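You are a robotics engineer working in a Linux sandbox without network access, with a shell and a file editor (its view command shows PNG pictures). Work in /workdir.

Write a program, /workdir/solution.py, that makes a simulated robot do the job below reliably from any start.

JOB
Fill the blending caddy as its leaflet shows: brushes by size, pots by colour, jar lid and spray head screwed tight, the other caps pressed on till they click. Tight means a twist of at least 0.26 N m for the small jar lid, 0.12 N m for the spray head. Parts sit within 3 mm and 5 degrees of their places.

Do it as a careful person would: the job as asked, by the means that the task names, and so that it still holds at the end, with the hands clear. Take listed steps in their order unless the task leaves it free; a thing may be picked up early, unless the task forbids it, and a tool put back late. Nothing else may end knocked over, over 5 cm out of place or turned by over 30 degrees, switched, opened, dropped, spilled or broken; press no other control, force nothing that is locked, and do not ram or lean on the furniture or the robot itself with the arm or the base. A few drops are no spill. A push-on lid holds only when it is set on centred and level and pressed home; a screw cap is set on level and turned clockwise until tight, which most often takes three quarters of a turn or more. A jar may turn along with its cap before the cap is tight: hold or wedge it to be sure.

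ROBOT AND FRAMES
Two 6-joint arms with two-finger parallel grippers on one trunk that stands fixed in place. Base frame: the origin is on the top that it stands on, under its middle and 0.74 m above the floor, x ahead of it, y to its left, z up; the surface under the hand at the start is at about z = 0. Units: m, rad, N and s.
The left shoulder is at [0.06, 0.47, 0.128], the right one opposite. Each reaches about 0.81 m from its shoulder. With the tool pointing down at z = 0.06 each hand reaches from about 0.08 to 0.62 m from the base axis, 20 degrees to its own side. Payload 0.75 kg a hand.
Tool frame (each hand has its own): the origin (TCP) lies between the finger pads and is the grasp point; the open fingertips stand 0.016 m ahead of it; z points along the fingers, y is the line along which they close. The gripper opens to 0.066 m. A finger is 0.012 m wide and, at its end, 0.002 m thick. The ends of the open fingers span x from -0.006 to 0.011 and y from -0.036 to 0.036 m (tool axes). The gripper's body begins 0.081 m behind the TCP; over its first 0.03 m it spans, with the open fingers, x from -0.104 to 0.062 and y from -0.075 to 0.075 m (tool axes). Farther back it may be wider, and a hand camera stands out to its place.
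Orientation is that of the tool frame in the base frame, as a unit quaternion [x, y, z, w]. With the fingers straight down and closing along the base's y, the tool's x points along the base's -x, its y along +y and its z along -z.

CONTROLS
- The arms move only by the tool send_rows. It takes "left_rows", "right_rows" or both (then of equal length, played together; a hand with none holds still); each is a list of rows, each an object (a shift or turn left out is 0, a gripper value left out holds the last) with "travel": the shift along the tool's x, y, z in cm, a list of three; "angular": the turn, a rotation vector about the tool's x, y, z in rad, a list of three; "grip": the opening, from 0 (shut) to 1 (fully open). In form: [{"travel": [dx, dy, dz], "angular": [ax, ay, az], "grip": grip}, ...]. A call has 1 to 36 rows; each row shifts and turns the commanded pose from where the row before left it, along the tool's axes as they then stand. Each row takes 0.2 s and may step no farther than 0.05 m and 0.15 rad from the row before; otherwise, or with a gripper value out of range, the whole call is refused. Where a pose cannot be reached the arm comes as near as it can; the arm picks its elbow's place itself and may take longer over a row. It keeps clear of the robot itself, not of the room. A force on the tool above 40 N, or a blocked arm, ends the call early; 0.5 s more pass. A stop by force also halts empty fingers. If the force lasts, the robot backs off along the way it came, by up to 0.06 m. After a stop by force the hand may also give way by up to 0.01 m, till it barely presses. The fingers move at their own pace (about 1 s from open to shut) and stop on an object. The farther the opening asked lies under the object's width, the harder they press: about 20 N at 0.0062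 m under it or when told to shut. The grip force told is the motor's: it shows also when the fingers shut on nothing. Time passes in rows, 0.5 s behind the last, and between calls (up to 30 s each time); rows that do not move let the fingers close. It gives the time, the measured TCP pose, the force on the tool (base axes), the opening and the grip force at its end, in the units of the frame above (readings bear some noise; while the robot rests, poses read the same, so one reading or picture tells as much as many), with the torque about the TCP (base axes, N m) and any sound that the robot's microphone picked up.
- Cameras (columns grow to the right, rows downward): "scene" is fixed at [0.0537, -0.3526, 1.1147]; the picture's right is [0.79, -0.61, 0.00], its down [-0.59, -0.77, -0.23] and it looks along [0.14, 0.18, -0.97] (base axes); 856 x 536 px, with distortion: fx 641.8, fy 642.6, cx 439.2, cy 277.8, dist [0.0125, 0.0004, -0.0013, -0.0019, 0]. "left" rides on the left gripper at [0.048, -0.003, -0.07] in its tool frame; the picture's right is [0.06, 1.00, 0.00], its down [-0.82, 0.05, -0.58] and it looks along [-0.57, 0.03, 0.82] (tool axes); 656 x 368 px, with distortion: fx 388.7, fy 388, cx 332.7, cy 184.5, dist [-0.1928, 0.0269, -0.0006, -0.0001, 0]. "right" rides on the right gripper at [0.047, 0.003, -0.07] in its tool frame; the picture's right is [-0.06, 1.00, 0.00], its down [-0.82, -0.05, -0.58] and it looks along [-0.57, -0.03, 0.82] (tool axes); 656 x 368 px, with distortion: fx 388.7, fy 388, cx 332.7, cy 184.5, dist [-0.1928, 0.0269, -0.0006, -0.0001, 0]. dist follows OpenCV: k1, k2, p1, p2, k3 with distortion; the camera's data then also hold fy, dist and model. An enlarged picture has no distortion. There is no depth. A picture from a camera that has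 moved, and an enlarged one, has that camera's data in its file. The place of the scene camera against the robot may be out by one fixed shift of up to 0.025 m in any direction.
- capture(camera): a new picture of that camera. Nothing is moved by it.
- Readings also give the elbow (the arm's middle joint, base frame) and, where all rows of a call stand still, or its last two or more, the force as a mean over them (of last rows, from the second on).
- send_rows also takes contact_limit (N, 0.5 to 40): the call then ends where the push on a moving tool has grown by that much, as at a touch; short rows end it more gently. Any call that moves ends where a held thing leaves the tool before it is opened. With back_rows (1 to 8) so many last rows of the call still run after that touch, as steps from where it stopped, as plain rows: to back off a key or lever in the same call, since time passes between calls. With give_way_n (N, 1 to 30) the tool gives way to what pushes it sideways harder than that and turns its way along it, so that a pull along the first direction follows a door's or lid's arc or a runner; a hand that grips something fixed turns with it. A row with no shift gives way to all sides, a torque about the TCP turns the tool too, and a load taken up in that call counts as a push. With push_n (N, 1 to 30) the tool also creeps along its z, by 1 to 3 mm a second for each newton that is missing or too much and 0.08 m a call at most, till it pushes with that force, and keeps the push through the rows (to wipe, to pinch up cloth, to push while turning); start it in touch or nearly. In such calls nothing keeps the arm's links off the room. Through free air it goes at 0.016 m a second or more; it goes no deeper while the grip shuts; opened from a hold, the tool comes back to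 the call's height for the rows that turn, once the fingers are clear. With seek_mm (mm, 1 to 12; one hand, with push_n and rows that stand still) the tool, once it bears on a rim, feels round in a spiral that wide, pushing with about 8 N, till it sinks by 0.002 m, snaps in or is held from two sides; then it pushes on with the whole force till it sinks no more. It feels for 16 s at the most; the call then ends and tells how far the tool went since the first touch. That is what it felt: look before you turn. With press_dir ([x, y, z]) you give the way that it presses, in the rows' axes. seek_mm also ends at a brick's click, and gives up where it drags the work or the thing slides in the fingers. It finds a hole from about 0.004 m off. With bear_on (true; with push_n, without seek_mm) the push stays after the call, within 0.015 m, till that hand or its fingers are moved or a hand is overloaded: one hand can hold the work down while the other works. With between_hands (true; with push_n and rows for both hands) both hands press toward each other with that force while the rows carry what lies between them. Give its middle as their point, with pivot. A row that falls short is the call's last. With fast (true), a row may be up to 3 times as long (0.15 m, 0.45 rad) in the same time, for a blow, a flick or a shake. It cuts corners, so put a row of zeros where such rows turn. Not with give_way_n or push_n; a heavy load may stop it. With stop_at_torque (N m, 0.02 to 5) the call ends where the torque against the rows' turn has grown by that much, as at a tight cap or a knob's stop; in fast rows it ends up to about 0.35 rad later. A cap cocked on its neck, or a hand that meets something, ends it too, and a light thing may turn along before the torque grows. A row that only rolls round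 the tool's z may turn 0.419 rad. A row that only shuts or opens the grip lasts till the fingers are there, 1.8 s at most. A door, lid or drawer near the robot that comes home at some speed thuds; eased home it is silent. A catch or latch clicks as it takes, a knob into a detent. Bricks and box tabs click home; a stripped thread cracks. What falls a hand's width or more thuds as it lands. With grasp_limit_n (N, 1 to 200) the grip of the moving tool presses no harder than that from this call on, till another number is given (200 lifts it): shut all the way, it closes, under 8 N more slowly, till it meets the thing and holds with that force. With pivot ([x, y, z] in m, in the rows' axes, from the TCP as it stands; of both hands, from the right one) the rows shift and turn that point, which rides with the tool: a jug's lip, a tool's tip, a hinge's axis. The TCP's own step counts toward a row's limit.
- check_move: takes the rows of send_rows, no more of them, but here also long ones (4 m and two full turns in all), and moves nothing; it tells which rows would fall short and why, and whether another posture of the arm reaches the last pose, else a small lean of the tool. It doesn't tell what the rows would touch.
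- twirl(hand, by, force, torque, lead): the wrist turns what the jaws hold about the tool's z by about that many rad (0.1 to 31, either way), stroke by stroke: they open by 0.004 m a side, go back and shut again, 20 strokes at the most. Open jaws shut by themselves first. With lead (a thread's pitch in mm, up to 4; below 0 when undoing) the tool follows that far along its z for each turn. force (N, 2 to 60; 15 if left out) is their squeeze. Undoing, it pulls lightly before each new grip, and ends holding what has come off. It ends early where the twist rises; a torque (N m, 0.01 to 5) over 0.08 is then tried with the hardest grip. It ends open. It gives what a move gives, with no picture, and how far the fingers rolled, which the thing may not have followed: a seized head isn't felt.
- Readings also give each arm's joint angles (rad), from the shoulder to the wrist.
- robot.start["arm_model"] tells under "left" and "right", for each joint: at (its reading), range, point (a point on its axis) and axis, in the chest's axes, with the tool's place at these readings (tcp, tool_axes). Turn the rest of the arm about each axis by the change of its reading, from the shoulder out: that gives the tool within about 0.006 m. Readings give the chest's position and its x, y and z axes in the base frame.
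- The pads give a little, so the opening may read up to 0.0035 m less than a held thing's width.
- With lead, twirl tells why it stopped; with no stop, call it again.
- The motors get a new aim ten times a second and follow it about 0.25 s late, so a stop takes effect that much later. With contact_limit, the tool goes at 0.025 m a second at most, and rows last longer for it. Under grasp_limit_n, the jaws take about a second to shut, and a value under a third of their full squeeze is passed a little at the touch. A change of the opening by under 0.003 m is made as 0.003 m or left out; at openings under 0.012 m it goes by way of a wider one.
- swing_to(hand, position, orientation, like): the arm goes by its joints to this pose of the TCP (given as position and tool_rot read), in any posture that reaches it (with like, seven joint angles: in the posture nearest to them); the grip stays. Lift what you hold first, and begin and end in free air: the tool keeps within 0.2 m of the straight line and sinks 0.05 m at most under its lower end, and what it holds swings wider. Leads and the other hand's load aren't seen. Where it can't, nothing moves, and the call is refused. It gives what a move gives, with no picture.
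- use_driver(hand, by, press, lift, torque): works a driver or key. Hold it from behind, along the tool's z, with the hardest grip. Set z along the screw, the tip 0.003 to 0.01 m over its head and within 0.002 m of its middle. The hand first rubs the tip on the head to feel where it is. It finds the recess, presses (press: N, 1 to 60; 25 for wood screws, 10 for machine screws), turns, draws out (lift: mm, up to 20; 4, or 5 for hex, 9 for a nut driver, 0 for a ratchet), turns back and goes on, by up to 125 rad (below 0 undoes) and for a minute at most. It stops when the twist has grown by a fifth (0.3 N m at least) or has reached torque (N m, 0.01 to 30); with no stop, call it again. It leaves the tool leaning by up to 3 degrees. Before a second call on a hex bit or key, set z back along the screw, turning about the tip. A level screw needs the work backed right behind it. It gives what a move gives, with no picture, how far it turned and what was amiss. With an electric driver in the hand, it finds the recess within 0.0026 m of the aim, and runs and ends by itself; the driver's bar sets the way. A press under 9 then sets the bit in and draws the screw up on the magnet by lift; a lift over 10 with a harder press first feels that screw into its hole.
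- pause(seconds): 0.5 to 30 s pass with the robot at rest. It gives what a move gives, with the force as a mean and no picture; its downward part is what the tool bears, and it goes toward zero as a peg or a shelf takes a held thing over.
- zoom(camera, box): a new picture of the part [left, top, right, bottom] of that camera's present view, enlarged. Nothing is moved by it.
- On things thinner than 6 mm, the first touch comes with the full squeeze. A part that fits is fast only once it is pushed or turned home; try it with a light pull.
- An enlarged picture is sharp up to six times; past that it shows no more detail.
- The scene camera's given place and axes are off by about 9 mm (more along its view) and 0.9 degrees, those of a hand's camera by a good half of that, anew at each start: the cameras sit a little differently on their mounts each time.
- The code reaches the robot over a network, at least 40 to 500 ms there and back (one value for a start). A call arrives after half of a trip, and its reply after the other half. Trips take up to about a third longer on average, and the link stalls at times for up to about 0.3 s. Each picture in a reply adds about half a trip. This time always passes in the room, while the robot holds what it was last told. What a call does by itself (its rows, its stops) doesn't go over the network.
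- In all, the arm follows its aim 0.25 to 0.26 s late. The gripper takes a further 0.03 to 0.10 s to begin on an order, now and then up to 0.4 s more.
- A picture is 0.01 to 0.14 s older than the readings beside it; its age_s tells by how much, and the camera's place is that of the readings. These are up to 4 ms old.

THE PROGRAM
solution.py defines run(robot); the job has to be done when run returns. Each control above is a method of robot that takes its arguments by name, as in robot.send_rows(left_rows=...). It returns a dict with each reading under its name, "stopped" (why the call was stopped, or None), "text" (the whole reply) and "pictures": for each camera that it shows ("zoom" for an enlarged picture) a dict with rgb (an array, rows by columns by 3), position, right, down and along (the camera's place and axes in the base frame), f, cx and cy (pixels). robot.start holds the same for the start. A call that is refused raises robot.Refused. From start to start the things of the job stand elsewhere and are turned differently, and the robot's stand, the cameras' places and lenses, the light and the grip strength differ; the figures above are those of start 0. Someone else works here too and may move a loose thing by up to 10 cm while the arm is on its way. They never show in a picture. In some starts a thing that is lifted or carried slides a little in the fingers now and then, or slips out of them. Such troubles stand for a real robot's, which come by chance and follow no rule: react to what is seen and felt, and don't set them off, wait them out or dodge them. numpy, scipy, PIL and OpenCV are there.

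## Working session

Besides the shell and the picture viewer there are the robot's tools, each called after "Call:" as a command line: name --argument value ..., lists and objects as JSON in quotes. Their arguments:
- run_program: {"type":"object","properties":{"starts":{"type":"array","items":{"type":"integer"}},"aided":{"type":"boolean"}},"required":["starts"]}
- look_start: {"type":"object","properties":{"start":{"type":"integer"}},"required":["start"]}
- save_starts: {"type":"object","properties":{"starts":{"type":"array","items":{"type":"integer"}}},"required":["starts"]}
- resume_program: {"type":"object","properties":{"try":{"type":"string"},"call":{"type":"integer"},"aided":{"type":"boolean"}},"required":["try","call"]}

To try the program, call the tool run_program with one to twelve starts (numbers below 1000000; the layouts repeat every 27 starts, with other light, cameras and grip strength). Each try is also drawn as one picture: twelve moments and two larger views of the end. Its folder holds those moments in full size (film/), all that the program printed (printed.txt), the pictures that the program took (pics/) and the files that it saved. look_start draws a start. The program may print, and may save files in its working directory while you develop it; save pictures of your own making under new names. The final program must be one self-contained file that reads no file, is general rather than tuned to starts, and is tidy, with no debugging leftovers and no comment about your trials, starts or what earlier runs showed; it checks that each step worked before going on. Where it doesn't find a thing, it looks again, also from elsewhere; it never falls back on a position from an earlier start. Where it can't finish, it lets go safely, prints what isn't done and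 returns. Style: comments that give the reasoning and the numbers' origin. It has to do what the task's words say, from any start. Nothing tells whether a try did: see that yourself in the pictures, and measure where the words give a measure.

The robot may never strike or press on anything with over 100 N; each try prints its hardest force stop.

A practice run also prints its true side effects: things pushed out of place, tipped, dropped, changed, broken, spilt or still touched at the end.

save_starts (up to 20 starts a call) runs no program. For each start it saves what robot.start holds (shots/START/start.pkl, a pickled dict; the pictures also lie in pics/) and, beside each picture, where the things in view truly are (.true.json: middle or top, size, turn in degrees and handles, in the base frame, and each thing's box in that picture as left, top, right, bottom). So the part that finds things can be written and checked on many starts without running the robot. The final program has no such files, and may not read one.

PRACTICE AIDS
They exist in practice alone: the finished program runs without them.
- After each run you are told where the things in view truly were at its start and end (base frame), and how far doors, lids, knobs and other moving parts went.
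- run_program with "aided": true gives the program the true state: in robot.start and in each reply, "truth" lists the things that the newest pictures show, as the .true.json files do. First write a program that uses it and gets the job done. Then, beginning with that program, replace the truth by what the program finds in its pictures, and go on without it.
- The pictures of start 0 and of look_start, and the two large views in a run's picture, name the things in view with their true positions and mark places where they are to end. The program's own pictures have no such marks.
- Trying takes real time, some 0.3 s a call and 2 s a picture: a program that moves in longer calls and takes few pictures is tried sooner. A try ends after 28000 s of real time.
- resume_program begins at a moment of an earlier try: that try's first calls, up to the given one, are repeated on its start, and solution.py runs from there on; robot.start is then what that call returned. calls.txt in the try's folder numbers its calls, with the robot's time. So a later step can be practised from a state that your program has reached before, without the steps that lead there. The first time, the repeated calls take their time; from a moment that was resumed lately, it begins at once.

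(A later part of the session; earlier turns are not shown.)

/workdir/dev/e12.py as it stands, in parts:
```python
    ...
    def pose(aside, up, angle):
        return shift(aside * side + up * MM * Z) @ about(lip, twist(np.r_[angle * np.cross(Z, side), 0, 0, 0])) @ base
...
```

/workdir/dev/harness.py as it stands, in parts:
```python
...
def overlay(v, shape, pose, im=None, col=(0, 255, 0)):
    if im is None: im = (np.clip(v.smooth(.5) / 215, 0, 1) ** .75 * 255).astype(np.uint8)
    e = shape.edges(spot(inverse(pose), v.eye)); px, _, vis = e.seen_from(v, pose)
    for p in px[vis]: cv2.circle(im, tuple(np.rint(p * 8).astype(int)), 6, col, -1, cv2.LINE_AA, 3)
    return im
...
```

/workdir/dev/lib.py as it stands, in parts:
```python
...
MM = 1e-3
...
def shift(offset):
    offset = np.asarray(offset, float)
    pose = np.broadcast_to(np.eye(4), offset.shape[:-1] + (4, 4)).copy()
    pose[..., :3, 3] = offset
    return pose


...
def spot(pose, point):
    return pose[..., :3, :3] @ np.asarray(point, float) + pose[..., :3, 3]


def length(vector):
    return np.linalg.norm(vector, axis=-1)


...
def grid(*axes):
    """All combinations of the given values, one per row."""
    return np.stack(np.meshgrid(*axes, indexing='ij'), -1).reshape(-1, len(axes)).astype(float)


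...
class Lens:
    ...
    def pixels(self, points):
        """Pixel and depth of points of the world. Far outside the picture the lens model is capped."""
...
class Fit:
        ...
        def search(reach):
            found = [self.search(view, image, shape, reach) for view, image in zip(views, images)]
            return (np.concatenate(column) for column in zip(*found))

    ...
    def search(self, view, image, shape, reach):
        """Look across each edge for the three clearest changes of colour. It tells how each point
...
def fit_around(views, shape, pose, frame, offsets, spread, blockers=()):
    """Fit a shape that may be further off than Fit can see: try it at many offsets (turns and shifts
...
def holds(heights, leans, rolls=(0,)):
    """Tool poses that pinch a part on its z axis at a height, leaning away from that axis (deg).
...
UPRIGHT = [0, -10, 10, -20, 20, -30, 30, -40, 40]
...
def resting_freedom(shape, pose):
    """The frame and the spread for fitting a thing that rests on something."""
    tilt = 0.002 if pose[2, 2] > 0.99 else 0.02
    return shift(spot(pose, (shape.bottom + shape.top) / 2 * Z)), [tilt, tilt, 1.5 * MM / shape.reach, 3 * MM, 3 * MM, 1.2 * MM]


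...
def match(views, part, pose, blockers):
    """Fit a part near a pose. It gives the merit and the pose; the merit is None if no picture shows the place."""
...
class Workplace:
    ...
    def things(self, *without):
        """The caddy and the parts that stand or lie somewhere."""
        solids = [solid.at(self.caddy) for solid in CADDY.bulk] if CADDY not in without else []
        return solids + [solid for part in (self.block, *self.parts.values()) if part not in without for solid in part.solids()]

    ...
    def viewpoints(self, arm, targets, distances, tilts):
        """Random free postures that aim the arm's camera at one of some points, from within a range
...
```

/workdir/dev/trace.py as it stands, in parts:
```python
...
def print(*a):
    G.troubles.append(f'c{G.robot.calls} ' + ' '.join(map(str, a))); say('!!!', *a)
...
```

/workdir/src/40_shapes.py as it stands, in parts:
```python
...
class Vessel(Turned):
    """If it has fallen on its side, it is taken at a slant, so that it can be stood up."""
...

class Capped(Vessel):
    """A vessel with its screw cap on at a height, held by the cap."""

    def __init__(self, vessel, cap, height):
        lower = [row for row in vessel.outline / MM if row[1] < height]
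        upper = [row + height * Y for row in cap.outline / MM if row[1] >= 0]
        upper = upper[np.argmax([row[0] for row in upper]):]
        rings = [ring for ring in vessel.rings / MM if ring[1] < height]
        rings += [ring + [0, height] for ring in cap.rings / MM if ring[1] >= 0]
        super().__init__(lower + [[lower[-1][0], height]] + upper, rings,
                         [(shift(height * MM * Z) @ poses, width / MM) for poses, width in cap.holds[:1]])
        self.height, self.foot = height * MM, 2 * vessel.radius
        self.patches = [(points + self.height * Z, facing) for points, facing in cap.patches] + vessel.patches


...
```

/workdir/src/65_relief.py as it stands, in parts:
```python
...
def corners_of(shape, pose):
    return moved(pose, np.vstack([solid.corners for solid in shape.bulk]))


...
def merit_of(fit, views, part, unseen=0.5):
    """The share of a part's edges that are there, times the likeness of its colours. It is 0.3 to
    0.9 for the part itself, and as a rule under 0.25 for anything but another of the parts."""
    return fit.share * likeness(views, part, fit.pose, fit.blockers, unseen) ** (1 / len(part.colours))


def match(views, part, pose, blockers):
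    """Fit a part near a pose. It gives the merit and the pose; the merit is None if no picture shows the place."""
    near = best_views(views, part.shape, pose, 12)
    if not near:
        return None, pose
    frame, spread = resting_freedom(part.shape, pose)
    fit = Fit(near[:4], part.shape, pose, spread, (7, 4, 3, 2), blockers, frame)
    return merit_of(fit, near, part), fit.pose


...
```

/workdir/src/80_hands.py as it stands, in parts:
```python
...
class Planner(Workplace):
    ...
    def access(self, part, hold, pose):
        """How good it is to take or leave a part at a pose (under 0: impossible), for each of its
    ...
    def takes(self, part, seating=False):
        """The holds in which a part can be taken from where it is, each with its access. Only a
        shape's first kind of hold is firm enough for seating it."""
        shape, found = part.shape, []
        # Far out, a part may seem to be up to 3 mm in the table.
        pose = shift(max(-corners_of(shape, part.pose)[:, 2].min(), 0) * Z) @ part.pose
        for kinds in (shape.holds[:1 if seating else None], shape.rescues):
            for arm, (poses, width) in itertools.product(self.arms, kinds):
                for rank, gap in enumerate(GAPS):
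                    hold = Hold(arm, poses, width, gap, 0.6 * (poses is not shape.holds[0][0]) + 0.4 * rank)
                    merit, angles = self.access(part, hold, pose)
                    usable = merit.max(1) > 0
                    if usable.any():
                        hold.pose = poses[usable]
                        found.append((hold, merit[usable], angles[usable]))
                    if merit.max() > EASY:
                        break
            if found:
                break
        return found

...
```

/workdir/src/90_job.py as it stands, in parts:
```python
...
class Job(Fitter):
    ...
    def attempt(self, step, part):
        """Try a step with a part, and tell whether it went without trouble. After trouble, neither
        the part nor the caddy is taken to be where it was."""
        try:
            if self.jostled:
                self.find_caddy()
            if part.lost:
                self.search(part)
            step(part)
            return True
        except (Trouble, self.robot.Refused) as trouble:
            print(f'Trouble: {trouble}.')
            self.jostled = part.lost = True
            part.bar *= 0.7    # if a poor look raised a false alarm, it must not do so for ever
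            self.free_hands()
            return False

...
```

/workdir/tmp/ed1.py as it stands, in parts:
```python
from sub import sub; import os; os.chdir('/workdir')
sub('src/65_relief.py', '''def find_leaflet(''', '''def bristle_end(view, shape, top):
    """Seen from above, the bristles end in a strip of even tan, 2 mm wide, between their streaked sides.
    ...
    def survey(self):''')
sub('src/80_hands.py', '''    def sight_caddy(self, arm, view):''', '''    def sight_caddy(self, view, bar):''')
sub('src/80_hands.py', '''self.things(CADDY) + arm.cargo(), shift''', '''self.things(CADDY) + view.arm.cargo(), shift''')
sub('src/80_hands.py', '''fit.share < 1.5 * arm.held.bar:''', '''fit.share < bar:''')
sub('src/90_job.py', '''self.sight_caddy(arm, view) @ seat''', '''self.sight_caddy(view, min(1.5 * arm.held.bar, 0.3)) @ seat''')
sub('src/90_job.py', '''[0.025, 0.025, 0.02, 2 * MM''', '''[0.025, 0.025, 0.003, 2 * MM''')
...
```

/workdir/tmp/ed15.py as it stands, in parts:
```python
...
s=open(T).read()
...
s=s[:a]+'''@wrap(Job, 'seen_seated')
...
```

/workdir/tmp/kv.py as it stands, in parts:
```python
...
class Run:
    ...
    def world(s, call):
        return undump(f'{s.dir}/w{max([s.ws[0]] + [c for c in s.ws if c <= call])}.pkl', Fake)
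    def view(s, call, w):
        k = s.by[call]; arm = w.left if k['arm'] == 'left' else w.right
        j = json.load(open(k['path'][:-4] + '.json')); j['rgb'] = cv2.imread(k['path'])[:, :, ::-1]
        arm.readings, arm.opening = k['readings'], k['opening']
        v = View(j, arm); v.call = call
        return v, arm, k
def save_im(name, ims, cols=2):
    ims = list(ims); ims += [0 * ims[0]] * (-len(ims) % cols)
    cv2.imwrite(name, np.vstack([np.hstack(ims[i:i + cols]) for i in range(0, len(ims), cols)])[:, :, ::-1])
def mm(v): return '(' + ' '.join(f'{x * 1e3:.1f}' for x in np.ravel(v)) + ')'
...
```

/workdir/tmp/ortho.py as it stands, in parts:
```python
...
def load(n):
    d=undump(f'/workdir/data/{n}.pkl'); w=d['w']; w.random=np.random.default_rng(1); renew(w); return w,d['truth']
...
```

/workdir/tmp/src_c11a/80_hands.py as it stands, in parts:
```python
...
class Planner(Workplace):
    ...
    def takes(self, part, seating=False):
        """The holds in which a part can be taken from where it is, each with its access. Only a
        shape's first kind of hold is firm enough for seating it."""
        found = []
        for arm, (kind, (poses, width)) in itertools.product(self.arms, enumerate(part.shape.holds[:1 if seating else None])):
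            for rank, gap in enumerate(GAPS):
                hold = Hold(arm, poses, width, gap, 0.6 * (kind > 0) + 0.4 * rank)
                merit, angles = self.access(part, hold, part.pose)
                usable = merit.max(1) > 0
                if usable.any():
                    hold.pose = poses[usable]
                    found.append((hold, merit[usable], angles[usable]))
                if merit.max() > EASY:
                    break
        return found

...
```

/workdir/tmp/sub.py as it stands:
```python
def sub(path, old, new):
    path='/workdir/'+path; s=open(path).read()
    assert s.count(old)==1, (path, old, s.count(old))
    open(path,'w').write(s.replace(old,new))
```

```bash
cd /workdir/tmp; cat > z2.py <<'E'
import re,glob,collections,numpy as np
D=collections.defaultdict(list)
for f in glob.glob('/workdir/runs/0[56]*/log.txt'):
    L=open(f).read().split('\n')
    for i,l in enumerate(L[:-1]):
        m=re.match(r'c(\d+) t\d+  take (.*) (left|right) lean (\S+).* at \((\S+) (\S+) (\S+)\)',l); s=re.search(r'sight (\d+)/(\d+) merit (\S+) moved \((\S+) (\S+) (\S+)\)',L[i+1])
        if m and s and abs(float(m[7]))<6: D[m[2].split()[-1] if 'jar' not in m[2] else m[2]].append((float(m[7]),float(m[7])+float(s[6]),float(s[3]),float(m[5]),float(m[6]),float(m[4])))
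for k,v in D.items():
    v=np.array(v); print(k,len(v),'before',np.percentile(v[:,0],[0,5,50,95,100]).round(1),'after',np.percentile(v[:,1],[0,5,50,95,100]).round(1),'merit',np.percentile(v[:,2],[0,5,50]).round(2))
v=np.array(D['jar']); print(v[np.argsort(v[:,1])][:12].round(1))
E
python3 z2.py; cd ..; grep -n "^JAR\b\|^JAR =" -A6 src/40_shapes.py; sed -n '/^class Turned/,/^class Brush/p' src/40_shapes.py
```

```text
bridge 45 before [-2.1 -1.1 -0.7  1.   1.4] after [-1.6 -1.1 -0.4  1.3  1.4] merit [0.41 0.42 0.62]
cup 51 before [-1.5 -0.8  0.   0.9  2. ] after [-2.8 -1.5 -0.3  0.5  0.7] merit [0.36 0.42 0.61]
jar 35 before [-4.  -3.  -0.2  0.6  0.9] after [-4.9 -3.3 -0.3  0.4  0.8] merit [0.19 0.29 0.41]
bottle 36 before [-0.9 -0.3  0.9  2.2  2.4] after [-1.8 -1.3 -0.4  0.5  0.9] merit [0.53 0.59 0.66]
jar lid 45 before [-1.9 -1.7  0.   0.7  1.1] after [-1.5 -0.7  0.2  1.   1.4] merit [0.34 0.39 0.67]
pot 126 before [-1.4 -0.8  0.1  1.   2.2] after [-0.8 -0.3  0.4  1.2  1.8] merit [0.35 0.39 0.53]
lid 128 before [-1.2 -0.5  0.3  1.   2. ] after [-1.3 -0.6  0.1  0.8  1.6] merit [0.33 0.5  0.76]
brush 6 before [-0.2  0.   2.4  5.6  5.7] after [1.9 1.9 2.9 8.3 9.7] merit [0.64 0.64 0.68]
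closed jar 2 before [0.1 0.1 0.4 0.6 0.6] after [-0.2 -0.1  0.3  0.8  0.8] merit [0.64 0.65 0.7 ]
[[-3.800e+00 -4.900e+00  2.000e-01  3.594e+02  1.425e+02  3.000e+01]
 [-2.000e+00 -3.700e+00  4.000e-01  3.332e+02  2.533e+02 -3.000e+01]
 [-4.000e+00 -3.100e+00  3.000e-01  3.962e+02  2.186e+02  4.000e+01]
 [-2.200e+00 -3.100e+00  3.000e-01  3.790e+02  2.628e+02 -4.000e+01]
 [-0.000e+00 -2.700e+00  3.000e-01  4.699e+02  1.611e+02 -1.000e+01]
 [-2.700e+00 -1.100e+00  4.000e-01  3.662e+02  2.045e+02  4.000e+01]
 [-4.000e-01 -1.100e+00  4.000e-01  3.311e+02  1.694e+02  4.000e+01]
 [-1.400e+00 -1.100e+00  4.000e-01  4.070e+02  2.036e+02  4.000e+01]
 [-1.700e+00 -1.000e+00  4.000e-01  3.607e+02  2.199e+02  3.000e+01]
 [-5.000e-01 -9.000e-01  3.000e-01  4.028e+02  1.458e+02  4.000e+01]
 [-2.000e-01 -8.000e-01  4.000e-01  4.570e+02  1.713e+02  4.000e+01]
 [-9.000e-01 -8.000e-01  5.000e-01  4.575e+02  1.714e+02 -4.000e+01]]
334:JAR = Vessel([(24, 0), (24, 43), (21, 49.5), (21, 62)], [(24, 0), (22.4, 2), (24, 18.3), (24, 40.3), (21, 62), (19.6, 62)],
335-             [(holds([35], UPRIGHT), 48)], mouth=19.3, tinted=(5, 42))
336-BOTTLE = Vessel([(18, 0), (18, 48.3), (10.1, 58), (10.1, 73.7)], [(18, 0), (16.9, 2), (18, 48.3), (10.1, 73.7), (8.9, 73.7)],
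337-                [(holds([39], UPRIGHT), 36)], mouth=8.6, tinted=(10, 45))
338-# The spray head's frame lies at the lower rim of its collar, with the dip tube below it.
339-SPRAY_HEAD = Turned([(1.85, -48), (1.85, 0), (13.7, 0), (13.7, 19.7), (8.6, 19.7), (8.6, 31), (7.5, 31), (7.5, 47.8)],
340-                    [(1.85, -48), (13.7, 0), (13.7, 19.7), (8.6, 31), (7, 47.8)],
class Turned:
    """A round part along its z.

    outline lists radius and height from the bottom up, and for a flattened part its half thickness
    along y. rings are the circles that show on it, or in it through a mouth of some radius. grips
    lists its kinds of holds: tool poses, and its width there. Its colour shows between the heights tinted, or else on its top.
    """

    spins = np.arange(24) * 15 * DEG    # turns about its z that change nothing
    rests = np.eye(4)[None]             # the poses in which it can be left on the table
    attitudes = rests                   # and those in which it is looked for
    falls, rescues = [], []             # more attitudes for when it has fallen, and more kinds of holds
    doubles = rests                     # moves after which its edges look much the same
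    slack = 0.3 * MM                    # how much its radius may seem to be off
    graze = 0.15                        # seen at less of a slant, the rings on its wall run together

    def __init__(self, outline, rings, grips, spacing=2, mouth=0, tinted=None):
        self.outline = np.array([(*row, row[0])[:3] for row in outline]) * MM
        self.rings, self.spacing = np.array(rings) * MM, spacing * MM
        self.holds, self.mouth = [(poses, width * MM) for poses, width in grips], mouth * MM
        self.radius, self.bottom, self.top = self.outline[:, 0].max(), self.outline[0, 1], self.outline[-1, 1]
        self.reach = np.hypot(self.radius, (self.top - self.bottom) / 2)    # from its middle
        self.patches = [self.wall_patch(*tinted) if tinted else end_patch(self.radius, self.top)]
        self.bulk = [Solid(shift((a[1] + b[1]) / 2 * Z), [radius, thickness, (b[1] - a[1]) / 2], thickness == radius)
                     for a, b in zip(self.outline, self.outline[1:]) if b[1] > a[1]
                     for radius, _, thickness in [np.maximum(a, b)]]

    def lying(self, height, dip=0):
        """Its pose with the middle at a height (mm) and the upper end dipping by an angle (deg)."""
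        return shift(height * MM * Z) @ turn(1, (90 + dip) * DEG) @ turn(2, 90 * DEG) @ shift(-self.top / 2 * Z)

    def section(self, z):
        """Half width and half thickness at a height."""
        return np.stack([np.interp(z, self.outline[:, 1], self.outline[:, axis]) for axis in (0, 2)], -1)

    def wall_patch(self, low, high):
        heights = np.linspace(low, high, 6).repeat(12) * MM
        facing = np.tile(circle(12), (6, 1))
        return np.c_[(self.section(heights) - 0.4 * MM) * facing[:, :2], heights], facing

    def hides(self, points, eye, slants):
        """Whether the body lies between points and the eye, or within some slant of that line."""
        steps = np.geomspace(MM, 0.08, 24)[:, None]
        rays = points[:, None] + steps * unit(eye - points)[:, None]
        grown = np.minimum(slants[:, None, None] * steps, 1.5 * MM) - 0.15 * MM
        inside = length(rays[..., :2] / (self.section(rays[..., 2]) + grown)) < 1
        hidden = np.any(inside & (rays[..., 2] > self.bottom) & (rays[..., 2] < self.top), 1)
        if self.mouth and eye[2] > self.top:
            exits = points + (eye - points) * (self.top - points[:, 2:]) / (eye[2] - points[:, 2:])
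            inner = length(points[:, :2]) < self.section(points[:, 2])[:, 0] - 0.7 * MM
            hidden &= ~(inner & (length(exits[:, :2]) < self.mouth))
        return hidden

    def pieces(self, eye):
        pieces = []
        for radius, z in self.rings:
            points, along, sense = ring_edge(z * Z, radius, 0, self.spacing)
            flatten = [1, self.section(z)[1] / self.section(z)[0], 1]
            pieces.append((points * flatten, unit(along * flatten), sense))
        for (r0, z0, t0), (r1, z1, t1) in zip(self.outline, self.outline[1:]):
            # A cone's outline runs where its surface is edge-on to the eye.
            seen = eye[:2] * [1, (r0 + r1) / (t0 + t1)]
            cosine = (r0 + (r1 - r0) / (z1 - z0 + 1e-9) * (eye[2] - z0)) / (length(seen) + 1e-9)
            if z1 - z0 > 2 * MM and abs(cosine) < 0.97:
                for angle in heading(seen) + np.array([-1, 1]) * np.arccos(cosine):
                    out = np.array([np.cos(angle), np.sin(angle), 1])
                    pieces.append(straight_edge(out * [r0, t0, z0], out * [r1, t1, z1], self.spacing))
        return pieces

    def edges(self, eye):
        edges = Edges(self.pieces(eye))
        return edges.only(~self.hides(edges.points, eye, self.graze * (edges.group < len(self.rings))))


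class Brush(Turned):
```

```bash
cd /workdir/tmp; cat > z3.py <<'E'
from kv import *
ims=[]
for run,c0,c in (('062_start204',None,533),('062_start196',None,602),('062_start210',1512,1515),('062_start191',None,827)):
    R=Run(run); w=R.world(c); part=w.parts['jar']; v,arm,k=R.view(c,w)
    t=[x for x in k['truth'] if 'jar' in x['name'] and 'lid' not in x['name']]; print(run,mm(part.pose[:3,3]),t and (t[0]['centre'],t[0]['size']), [x['centre'] for x in k['truth'] if 'caddy' in x['name']], mm(w.caddy[:3,3]))
    shape=part.shape; slides=np.arange(-12,13,1.5)*MM
    p=part.pose.copy(); p[2,3]=0
    frame,spread=resting_freedom(shape,p); spread[5]=1e-5
    fit=fit_around([v],shape,p,frame,grid([0],[0],[0],slides,slides,[0]),spread,w.things(part)); print(fit.share,mm(fit.pose[:3,3]))
    px=v.pixels(spot(fit.pose,.03*Z))[0].astype(int); x0=np.clip(px[0]-130,0,396); y0=np.clip(px[1]-115,0,138)
    raw=cv2.resize(v.rgb[y0:y0+230,x0:x0+260],None,fx=1.5,fy=1.5,interpolation=cv2.INTER_CUBIC)
    raw=np.uint8(np.clip((raw-120.)*2+100,0,255))
    ov=cv2.resize(overlay(v,shape,fit.pose,None,(0,255,0))[y0:y0+230,x0:x0+260],None,fx=1.5,fy=1.5,interpolation=cv2.INTER_CUBIC)
    ims.append(np.vstack([raw,ov]))
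save_im('m.png',ims,4)
E
OMP_NUM_THREADS=1 python3 z3.py
```

```text
062_start204 (396.2 218.6 -4.0) ([0.395, 0.216, 0.031], [0.048, 0.048, 0.062]) [[0.297, -0.176, 0.045]] (300.0 -174.4 0.0)
0.3908986126981635 (396.6 220.2 0.0)
062_start196 (379.0 262.8 -2.2) ([0.374, 0.263, 0.031], [0.048, 0.048, 0.062]) [[0.229, -0.172, 0.045]] (236.3 -170.4 -0.4)
0.36512737221456215 (380.3 261.9 -0.0)
062_start210 (359.4 142.5 -3.8) ([0.362, 0.136, 0.031], [0.048, 0.048, 0.062]) [[0.282, -0.17, 0.045]] (284.0 -164.1 -0.8)
0.3847108464130927 (360.0 144.7 0.0)
062_start191 (421.5 216.4 -0.4) ([0.425, 0.217, 0.031], [0.048, 0.048, 0.062]) [[0.295, -0.12, 0.045]] (290.4 -121.1 0.2)
0.5566747772427544 (420.7 216.7 -0.0)
```

View /workdir/tmp/m.png

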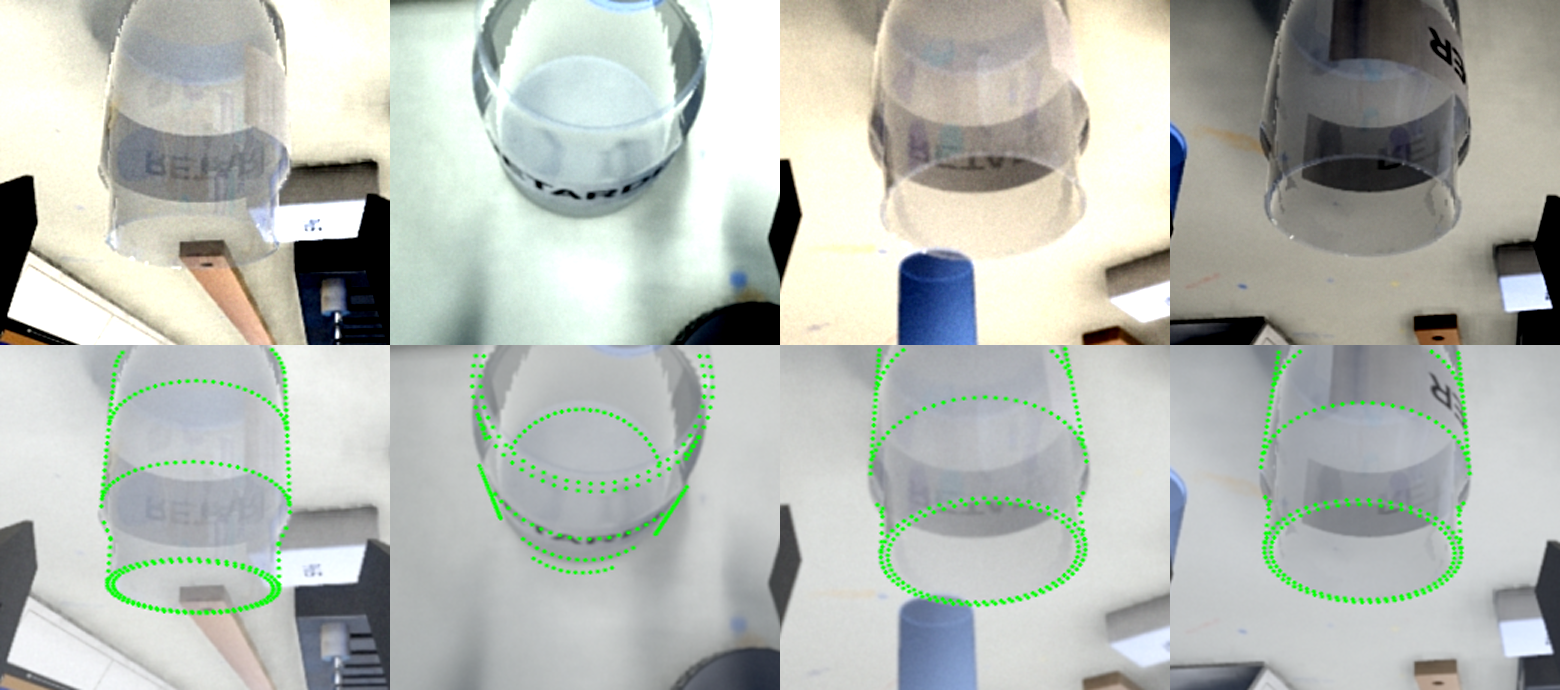

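```bash
cd /workdir/tmp; cat > z4.py <<'E'
from kv import *
import copy
class Glass(Vessel):
    def hides(self, points, eye, slants):
        return super().hides(points, eye, slants) & ~self.thru(points)
def variant(rings, thru):
    g=Glass([(24, 0), (24, 43), (21, 49.5), (21, 62)], rings, [(holds([35], UPRIGHT), 48)], mouth=19.3, tinted=(5, 42))
    g.thru=lambda p: np.any([abs(p[:,2]-z*MM)<1e-6 for z in thru],0) if thru else np.zeros(len(p),bool); return g
base=[(24, 0), (22.4, 2), (24, 18.3), (24, 40.3), (21, 62), (19.6, 62)]
VS=[variant(base,[]),variant(base,[18.3,40.3]),variant(base,[18.3,40.3,2]),variant(base,[18.3,40.3,2,62])]
ims=[]
if __name__=='__main__':
  for run in sorted(os.path.basename(d) for d in glob.glob('/workdir/runs/062*')):
    try: R=Run(run)
    except Exception: continue
    log=open(R.dir+'/log.txt').read().split('\n')
    for i,l in enumerate(log):
        m=re.match(r'c(\d+) t\d+  take (jar) (left|right) lean (\S+)',l)
        if not m or int(m[1]) not in R.ws or 'sight' not in log[i+1]: continue
        w=R.world(int(m[1])); part=w.parts.get(m[2]); c=int(log[i+1].split()[0][1:]); v,arm,k=R.view(c,w)
        slides=np.arange(-12,13,1.5)*MM; out=f'{run[9:]} c{c} lean {m[4]:3s}'
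        p=part.pose.copy(); p[2,3]=0
        for shape in VS:
            frame,spread=resting_freedom(shape,p)
            f=[fit_around([v],shape,shift(dz*MM*Z)@p,frame,grid([0],[0],[0],slides,slides,[0]),spread,w.things(part)) for dz in (0,-4)]
            out+=f' | {f[0].share:.2f} z {f[0].pose[2,3]*1e3:4.1f}  {f[1].share:.2f} z {f[1].pose[2,3]*1e3:4.1f}'
            if shape is VS[1]:
                px=v.pixels(spot(f[0].pose,.03*Z))[0].astype(int); x0=np.clip(px[0]-130,0,396); y0=np.clip(px[1]-115,0,138)
                v2=copy.copy(v); im=np.uint8(np.clip((v.rgb-np.median(v.rgb))*2.+128,0,255))
                ims.append(cv2.resize(overlay(v,shape,f[0].pose,im,(0,255,0))[y0:y0+230,x0:x0+260],None,fx=1.5,fy=1.5,interpolation=cv2.INTER_CUBIC))
        print(out,flush=True)
  save_im('m.png',ims,4)
E
OMP_NUM_THREADS=1 python3 z4.py
```

```text
191 c827 lean 30  | 0.56 z -0.4  0.56 z -1.2 | 0.58 z -0.3  0.59 z -1.2 | 0.52 z -0.3  0.54 z -1.2 | 0.52 z -0.3  0.54 z -1.2
193 c1258 lean 40  | 0.53 z -1.0  0.50 z -1.7 | 0.52 z -0.4  0.55 z -1.5 | 0.49 z -0.5  0.52 z -1.6 | 0.49 z -0.5  0.52 z -1.6
196 c602 lean -40 | 0.36 z -1.5  0.35 z -4.4 | 0.43 z  0.7  0.32 z -4.1 | 0.41 z  0.8  0.33 z -3.9 | 0.41 z  0.8  0.33 z -3.9
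199 c687 lean 40  | 0.53 z -0.3  0.52 z -0.8 | 0.45 z  0.2  0.47 z -0.5 | 0.43 z  0.2  0.45 z -0.9 | 0.43 z  0.2  0.45 z -0.9
200 c557 lean -40 | 0.44 z  0.3  0.41 z -3.4 | 0.44 z  0.7  0.44 z -2.1 | 0.40 z  0.7  0.40 z -2.1 | 0.40 z  0.7  0.40 z -2.1
203 c1075 lean 40  | 0.43 z  0.4  0.30 z -6.4 | 0.44 z  1.0  0.28 z -6.3 | 0.42 z  1.0  0.40 z -0.1 | 0.42 z  1.0  0.40 z -0.1
204 c533 lean 40  | 0.40 z  0.3  0.29 z -3.2 | 0.45 z  0.5  0.45 z  0.2 | 0.42 z  0.5  0.28 z -3.7 | 0.42 z  0.5  0.28 z -3.7
206 c1013 lean -40 | 0.58 z -0.4  0.58 z -3.1 | 0.55 z  0.1  0.54 z -2.4 | 0.52 z  0.1  0.51 z -2.4 | 0.52 z  0.1  0.51 z -2.4
207 c1105 lean -40 | 0.49 z -0.1  0.47 z -3.6 | 0.49 z  0.4  0.50 z -2.4 | 0.45 z  0.4  0.46 z -2.4 | 0.45 z  0.4  0.46 z -2.4
208 c1105 lean 40  | 0.60 z  0.1  0.59 z -0.0 | 0.54 z  0.3  0.55 z  0.1 | 0.52 z  0.3  0.53 z  0.1 | 0.52 z  0.3  0.53 z  0.1
210 c1515 lean 30  | 0.39 z  0.8  0.20 z -5.2 | 0.45 z  0.3  0.41 z -0.4 | 0.41 z  0.4  0.37 z -0.4 | 0.41 z  0.4  0.37 z -0.4
```

View /workdir/tmp/m.png

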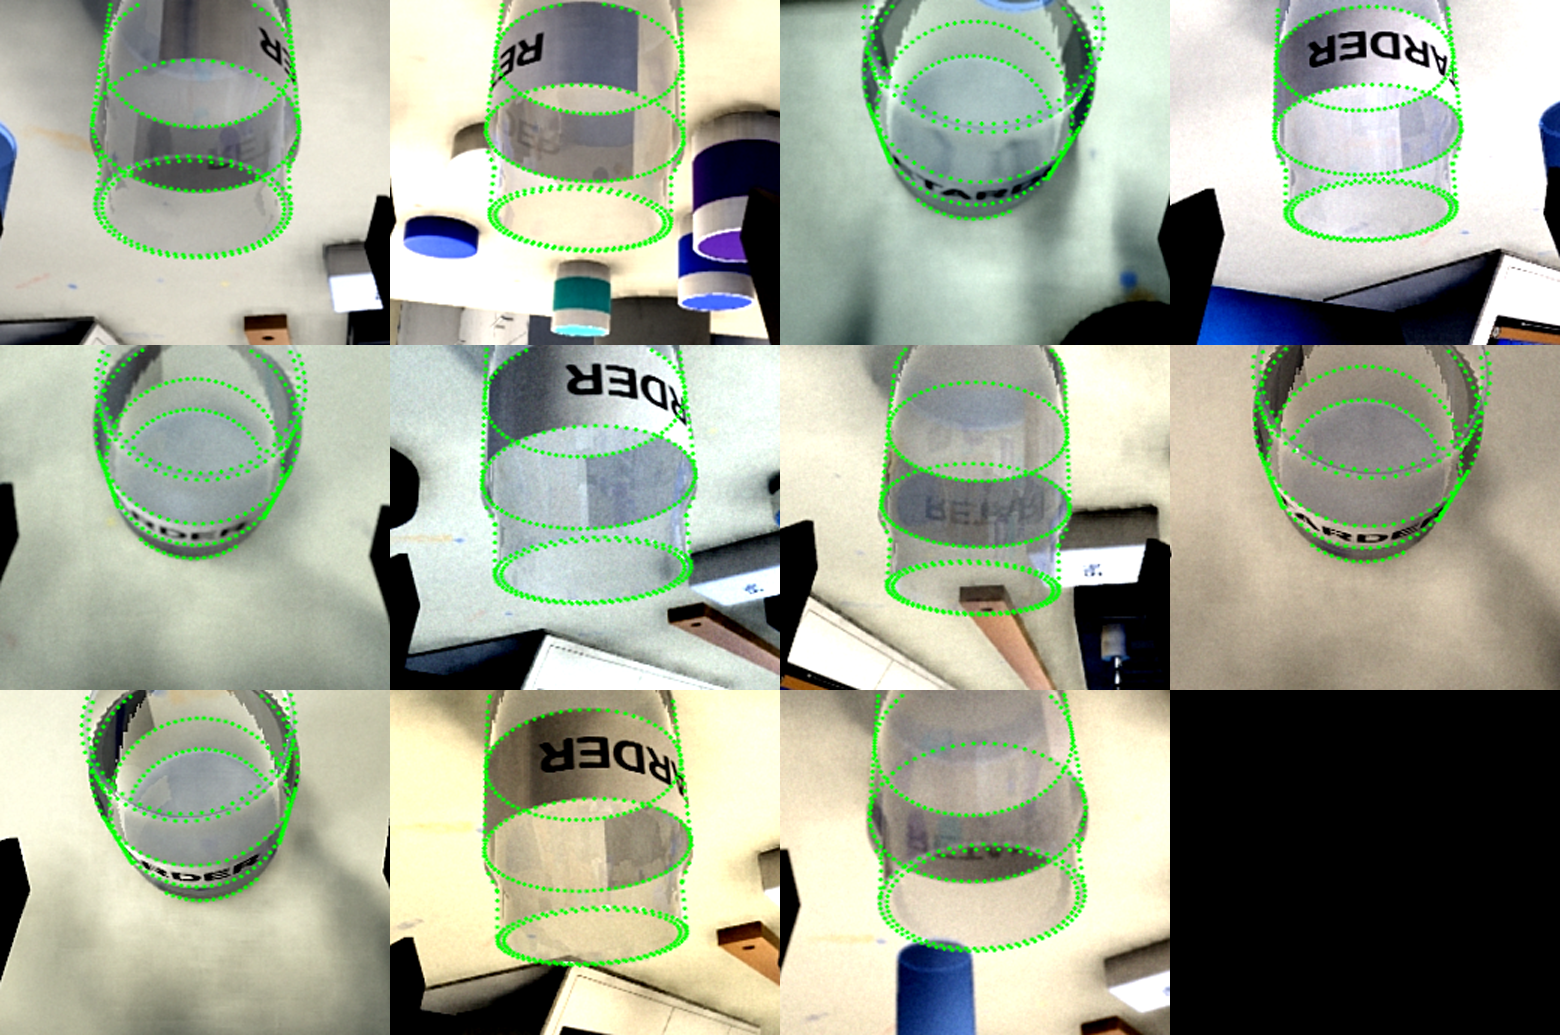

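```bash
cd /workdir/tmp; cp -r ../src src_c15a; cat > e1.py <<'E'
from sub import sub
import os; os.chdir('/workdir')
sub('src/40_shapes.py', '''class Capped(Vessel):''', '''class Jar(Vessel):
    """Of clear glass, so the edges of its label show all the way round."""

    LABEL = 18.3, 40.3

    def hides(self, points, eye, slants):
        return super().hides(points, eye, slants) & ~np.isclose(points[:, 2:] / MM, self.LABEL).any(1)


class Capped(Vessel):''')
sub('src/40_shapes.py', '''JAR = Vessel([(24, 0), (24, 43), (21, 49.5), (21, 62)], [(24, 0), (22.4, 2), (24, 18.3), (24, 40.3), (21, 62), (19.6, 62)],
             [(holds([35], UPRIGHT), 48)], mouth=19.3, tinted=(5, 42))''',
'''JAR = Jar([(24, 0), (24, 43), (21, 49.5), (21, 62)], [(24, 0), (22.4, 2), *((24, z) for z in Jar.LABEL), (21, 62), (19.6, 62)],
          [(holds([35], UPRIGHT), 48)], mouth=19.3, tinted=(5, 42))''')
sub('src/65_relief.py', '''    return merit_of(fit, near, part), fit.pose
''', '''    sunk = min(corners_of(part.shape, fit.pose)[:, 2].min(), 0)    # it may seem to be in the table
    return merit_of(fit, near, part), shift(-sunk * Z) @ fit.pose
''')
sub('src/80_hands.py', '''        # Far out, a part may seem to be up to 3 mm in the table.
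        pose = shift(max(-corners_of(shape, part.pose)[:, 2].min(), 0) * Z) @ part.pose
''', '')
sub('src/80_hands.py', "merit, angles = self.access(part, hold, pose)\n                    usable", "merit, angles = self.access(part, hold, part.pose)\n                    usable")
sub('src/90_job.py', '''            if part.lost:
                self.search(part)
            step(part)''', '''            if part.lost:
                before = part.pose
                self.search(part)
                if before is not None and length((part.pose - before)[:3, 3]) < 6 * MM:
                    part.bar *= 0.7    # a poor look may have raised a false alarm, and must not do so for ever
            step(part)''')
sub('src/90_job.py', '''            part.bar *= 0.7    # if a poor look raised a false alarm, it must not do so for ever
''', '')
E
python3 e1.py; cd ..; for r in runs/062*; do echo $r; grep -E '  top |== straighten|brush$' $r/log.txt | sed 's/.*== straighten/\n S/; s/.*== \(...\).* brush/ [\1]/; s/.*top \(...\)[a-z]* brush m [0-9.]* lean (\(.*\)) spin \([-0-9.]*\)\(.*\)true (\(.*\)) tilt.*/ \1 \2 s\3 (\5)/' | awk '{ if ($0 ~ /^ [a-z]/) { l=sqrt($2*$2+$3*$3); gsub(/[()]/,"",$5); gsub(/[()]/,"",$6); m=sqrt($5*$5+$6*$6); if (l>3 || substr($4,2)^2>12) printf " %s:%.0f,%.0f/%.1f/%s", $1,$2,$3,m,$4; else printf " .%.0f", l } else if ($0=="") printf "\n"; else printf "%s",$0 }' | tail -n +2 | cut -c1-900; echo; done
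```

```text
runs/062_start191
 S bla:3,7/3.2/s0.1 .1 .0 gre:6,5/3.6/s-1.0 .0 [bla] [gre] .2 red:3,5/3.1/s0.1 .0 gre:-2,4/3.1/s-1.4 .2 [red] [gre] bla:-0,-8/3.0/s3.0 .0 .0 gre:2,-10/4.2/s-0.9 whi:4,-6/3.6/s2.1 [bla] [gre] [whi] bla:-0,-4/2.3/s3.5 .1 .1 gre:-5,8/4.2/s6.5 whi:-7,2/3.2/s0.0 [bla] [gre] [whi] bla:2,1/1.0/s7.0 .1 .1 gre:7,1/3.2/s-1.5 .2 [bla] [gre] .1 .0 .0 .1 .1
 S .2 .1 .1 .1 .2

runs/062_start193
 S bla:-8,1/3.5/s0.9 .2 .2 .2 .2 [bla] .0 .2 .1 .2 .1
 S .2 .1 .2 .1 .2

runs/062_start196
 S bla:0,-9/3.9/s0.1 .1 .1 .2 .2 [bla] .1 .1 .0 .1 .1
 S .1 .1 .1 .1 .1

runs/062_start197

runs/062_start199
 S bla:-1,8/3.9/s0.7 red:1,0/1.5/s6.6 .0 .2 whi:1,-1/1.3/s-4.9 [bla] [red] [whi] .1 red:3,7/3.5/s-1.4 blu:6,-5/2.5/s0.7 .2 .3 [red] [blu] .1 .1 .2 .2 .3
 S .2 .3 .3 .3 .2

runs/062_start200
 S .2 .2 .1 .0 .1
 S .1 .1 .1 .0 .1

runs/062_start203
 S .1 red:1,5/1.8/s0.1 blu:6,3/2.9/s-0.4 gre:-5,0/1.6/s-1.9 whi:-4,-2/2.1/s-0.4 [red] [blu] [gre] [whi] .1 .1 blu:4,5/2.9/s0.1 gre:-2,7/2.5/s1.2 whi:-3,5/3.1/s0.6 [blu] [gre] [whi] bla:-0,9/3.2/s0.0 red:2,9/4.0/s-1.4 blu:4,9/4.7/s-0.9 gre:7,9/5.7/s0.1 .2 [bla] [red] [blu] [gre] bla:-3,-5/1.7/s0.2 red:2,8/4.0/s-0.4 blu:0,5/2.4/s-0.3 .2 whi:-5,1/2.3/s-0.3 [bla] [red] [blu] [whi] bla:-2,-8/3.9/s0.1 .1 blu:-5,3/2.8/s0.1 .1 whi:6,-1/2.5/s0.1 [bla] [blu] [whi] bla:-2,-6/3.2/s0.1 .0 .0 .1 whi:-7,-2/2.6/s-0.4 [bla] [whi] bla:-0,-8/3.9/s-0.5 .1 .0 .1 .2 [bla] bla:-2,-7/3.7/s0.7 .0 .1 .1 whi:-7,1/3.1/s0.8
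 S bla:-2,-7/3.5/s0.8 .0 .0 .1 whi:-6,2/3.1/s0.2 [bla] [whi] .1 .0 .0 .1 whi:7,-4/3.4/s-0.3 [whi] .1 .0 .0 .1 whi:-3,0/0.4/s-1.4 [whi] .2 .1 .0 gre:-0,7/3.6/s-1.0 whi:5,-4/3.8/s0.5 [gre] [whi] bla:0,8/3.6/s0.1 .1 blu:3,7/4.3/s-1.0 gre:-0,10/3.5/s0.6 whi:10,-1/4.5/s-0.4 [bla] [blu] [gre]c2151 t2794 search green brush [gre] [whi] .2 red:2,5/3.1/s-0.9 blu:-3,6/2.5/s-2.5 .1 whi:10,3/4.6/s3.0 [red] [blu] [whi] bla:-1,-6/4.0/s0.1 red:2,5/2.3/s-0.4 .2 gre:7,-6/4.3/s2.2 whi:2,4/2.9/s-0.8 [bla] [red] [gre] [whi] .1 .1 .1 .2 .2

runs/062_start204
 S .2 .2 .1 .3 .3
 S .2 .1 .1 .3 .2

runs/062_start206
 S bla:6,2/3.1/s-0.1 red:6,-2/2.3/s1.4 blu:4,4/2.6/s0.4 .2 whi:3,-2/2.1/s0.4 [bla] [red] [blu] [whi] bla:-5,-2/1.7/s-0.1 red:7,5/4.1/s0.5 .0 gre:-3,6/2.4/s-1.4 whi:7,7/4.9/s0.6 [bla] [red] [gre] [whi] bla:-4,2/1.6/s1.6 .1 .1 gre:3,-9/4.0/s0.1 whi:-2,4/2.2/s0.2 [bla] [gre] [whi] bla:-5,-5/3.4/s0.0 .1 .0 gre:-1,5/2.4/s-0.9 .3 [bla] [gre] bla:-7,-6/3.8/s0.1 .2 .0 .2 whi:-5,-6/2.1/s-0.4 [bla] [whi] bla:-6,4/1.2/s0.6 red:3,7/2.8/s-1.0 .1 gre:-4,6/2.7/s0.1 .2 [bla] [red] [gre] bla:-9,-3/3.9/s0.2 .0 .0 .1 whi:-7,3/3.2/s0.2 [bla] [whi] bla:-2,-6/4.2/s0.6 .1 .0 gre:7,5/3.8/s1.6 whi:6,2/3.0/s-1.4
 S bla:-6,-2/3.2/s0.2 .2 .1 gre:9,7/4.4/s0.0 whi:2,-5/1.4/s-1.9 [bla] [gre] [whi] bla:-6,-6/4.1/s-0.0 red:-5,2/1.7/s-0.4 .1 gre:6,4/3.6/s-1.3 .1 [bla] [red] [gre] bla:-8,0/2.9/s0.7 .1 .1 .1 .1 [bla] bla:-8,-4/4.5/s0.2 red:0,5/1.3/s-0.4 .1 .1 .1 [bla] [red] .1 .2 .1 gre:4,5/2.8/s-0.8 .1 [gre] .2 .2 .1 .0 .1

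runs/062_start207
 S .1 .1 .1 .1 whi:1,-0/0.6/s-6.3 [whi] .1 red:6,5/3.6/s1.7 blu:6,6/3.5/s-0.8 .1 whi:6,4/3.2/s-0.3 [red] [blu] [whi] bla:0,8/3.9/s-0.3 red:2,8/3.7/s-4.3 blu:6,3/3.0/s-1.8 gre:6,7/3.8/s-1.8 whi:-4,-5/1.9/s-1.3 [bla] [red] [blu] [gre] [whi] .2 red:-1,-7/3.3/s-0.3 blu:0,-7/2.3/s-0.3 gre:6,-7/4.0/s0.3 .2 [red] [blu] [gre] bla:-4,4/2.5/s0.2 .2 .2 gre:5,-2/1.8/s0.3 .2 [bla] [gre] .2 .1 .2 gre:-2,-9/3.7/s-5.3 whi:6,4/2.6/s-0.8 [gre] [whi] bla:-6,1/3.6/s0.2 .1 .2 .2 .2 [bla] bla:-8,-6/4.0/s-0.4 .1 .1 .1 .1
 S bla:-10,-6/4.7/s0.2 .1 .2 .2 .1 [bla] .1 .1 .1 .2 .1

runs/062_start208
 S .1 red:-7,3/2.4/s7.0 .1 gre:2,5/3.0/s-4.5 whi:4,4/3.4/s-1.6 [red] [gre] [whi] bla:2,7/2.8/s-0.0 red:2,6/3.2/s-0.5 blu:8,-1/3.7/s1.0 .1 whi:10,6/5.5/s-0.6 [bla] [red] [blu] [whi] bla:-5,5/1.8/s-0.5 .1 blu:-1,0/1.2/s-5.6 gre:-6,7/4.2/s0.5 whi:-1,-2/0.3/s-5.0 [bla] [blu] [gre] [whi] bla:-7,1/1.3/s-0.0 red:2,8/4.1/s-0.0 blu:-2,9/4.2/s-1.5 .1 whi:2,4/3.3/s1.0 [bla] [red] [blu] [whi] bla:3,2/1.7/s-0.0 red:3,4/1.8/s-6.1 .1 .0 .1 [bla] [red] bla:-9,-2/3.8/s0.4 .1 .1 .1 whi:5,-6/3.5/s-1.0 [bla] [whi] bla:-8,-2/3.8/s-0.1 .2 blu:-7,-2/2.4/s0.5 .0 .1 [bla] [blu] .1 .1 blu:-2,7/3.1/s-1.0 .1 .1
 S .1 .1 blu:-2,7/3.1/s-0.5 .1 .1 [blu] .0 red:0,8/2.8/s-1.0 blu:0,8/4.2/s0.4 .1 .1 [red] [blu] bla:5,4/2.1/s-0.6 red:-1,9/3.7/s-0.5 .2 .1 .1 [bla] [red] bla:5,5/3.0/s-0.0 red:2,6/2.8/s0.0 blu:-3,7/3.1/s-0.0 .1 .1 [bla] [red] [blu] bla:-8,0/3.3/s0.5 red:-0,7/2.7/s-0.6 blu:5,2/2.0/s-0.1 .1 .1 [bla] [red] [blu] bla:-8,2/3.4/s-2.0 red:-6,9/3.9/s0.5 blu:-4,8/3.5/s0.5 .1 .1 [bla] [red] [blu] .1 .1 blu:-1,9/4.1/s-0.0 .1 .1 [blu] .1 .1 blu:-5,6/3.4/s0.5 .1 .1

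runs/062_start210
 S bla:3,4/1.9/s9.3 red:-2,6/2.1/s2.3 blu:-1,-1/0.4/s-10.2 .1 whi:5,5/4.5/s-0.8 [bla] [red] [blu] [whi] bla:3,5/2.1/s-1.8 red:0,-10/4.4/s-0.3 blu:0,-1/1.9/s6.7 gre:6,5/3.9/s-0.3 whi:8,-6/4.2/s-1.2 [bla] [red] [blu] [gre] [whi] bla:-8,-4/3.3/s0.1 red:1,7/2.6/s-0.3 blu:-4,8/2.9/s-0.3 gre:3,7/3.9/s-0.4 whi:-9,-7/2.9/s-1.3 [bla] [red] [blu] [gre] [whi] bla:-6,1/2.0/s-0.8 .1 .2 .1 .2 [bla] bla:-9,2/2.1/s1.3 .2 blu:-4,4/2.0/s-0.1 .1 .2 [bla] [blu] bla:-7,-6/3.5/s0.1 .2 blu:1,4/2.8/s0.5 .1 .3 [bla] [blu] .1 .2 blu:6,-0/3.2/s-2.5 .1 .2 [blu] .1 .2 blu:-0,7/3.8/s-0.5 .1 whi:-2,6/3.5/s-0.5
```

```bash
cd /workdir/tmp; sed -n 1,40p dry.py | cut -c1-200; cat > p1.py <<'E'
from kv import *
R=Run('062_start191'); w=R.world(0); w.stocked=False
cs={}
for f in glob.glob('/workdir/shots/*/pics/*scene*.true.json')+glob.glob('/workdir/shots/*/*scene*.true.json'):
    t=json.load(open(f)); t=t['things'] if isinstance(t,dict) else t
    for x in t:
        if 'caddy' in x['name']: cs[int(f.split('/')[3])%27]=x['centre']
for k in sorted(cs):
    c=np.r_[cs[k][:2],0]
    print(k,c[:2],[len(w.viewpoints(w.right,c[None],(.21,.3),(0,48)))],[len(w.viewpoints(w.left,c[None],(.21,d),(0,t))) for d,t in ((.3,48),(.34,54),(.38,58),(.46,66))])
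E
OMP_NUM_THREADS=1 python3 p1.py
```

```text
from ortho import *
import lib
class Fake:
    class Refused(Exception): pass
STATE={}
def put(arm,angles):
    r=angles-arm.offsets
    for _ in range(3): r=r+angles-arm.true_angles(r)
    arm.readings=r; arm.goal=angles
def follow(self,*legs,speed=1.,opening=None,load=None,free=True):
    STATE['t']+=.2*sum(len(self.timed(l,speed)) for l in legs)+.7; put(self,legs[-1][-1])
    if opening is not None: self.opening=opening
def guide(self,pose,touching=False,load=None):
    a=self.angles_for(pose)
    if np.isnan(a).any(): raise Trouble('end of reach')
    put(self,a); return 0
def grip(self,o): self.opening=o if o else self.hold.width-.001
Arm.follow,Arm.guide,Arm.grip,Arm.take_hold=follow,guide,grip,lambda s:None
def roll(self,a): self.readings=self.readings+a*np.eye(6)[5]; return 0
Arm.roll=roll
def lean(h): return np.degrees(np.arctan2(-h.pose[2,0],-h.pose[2,2]))
class Dry(Job):
    def picture(self,arm): return None
    def sight_part(self,v,part): return part.pose
    def sight_held(self,arm,v): return 1
    def find_caddy(self): self.jostled=False
    def fit_caddy(self,v,p): return type('F',(),dict(count=0,share=0))
    def sight_caddy(self,v,bar): return self.caddy
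    def sight_brush(self,part):
        self.look_down_on(spot(self.seat_of(part),part.shape.top*Z)); k=part.name,self.parts['white lid'].seated
        part.askew=k not in STATE; STATE[k]=1
        if part.askew: part.pose=self.seat_of(part)@part.shape.leaning(.007*circle(16)[self.random.integers(16)])@turn(2,self.random.uniform(-.2,.2))
    def seen_seated(self,views,part,bar): return True
    def calibrate(self): pass
    def take_stock(self): pass
    def sight_foot(self,h,v,p): return p
    def search(self,part): part.lost=False
    def descend(self,arm,tool,touch,passed=-np.inf):
        h=max(passed-.001,0); arm.guide(shift(h*Z)@tool); return h
    def press(self,arm,tool): arm.held.snaps=FalseTraceback (most recent call last):
  File "/workdir/tmp/p1.py", line 10, in <module>
    print(k,c[:2],[len(w.viewpoints(w.right,c[None],(.21,.3),(0,48)))],[len(w.viewpoints(w.left,c[None],(.21,d),(0,t))) for d,t in ((.3,48),(.34,54),(.38,58),(.46,66))])
                       ~~~~~~~~~~~~^^^^^^^^^^^^^^^^^^^^^^^^^^^^^^^^^
  File "/workdir/dev/lib.py", line 1719, in viewpoints
    distance, tilt, side, roll = self.random.uniform([distances[0], tilts[0], 0, 0],
                                 ^^^^^^^^^^^^^^^^^^^
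AttributeError: 'NoneType' object has no attribute 'uniform'
```

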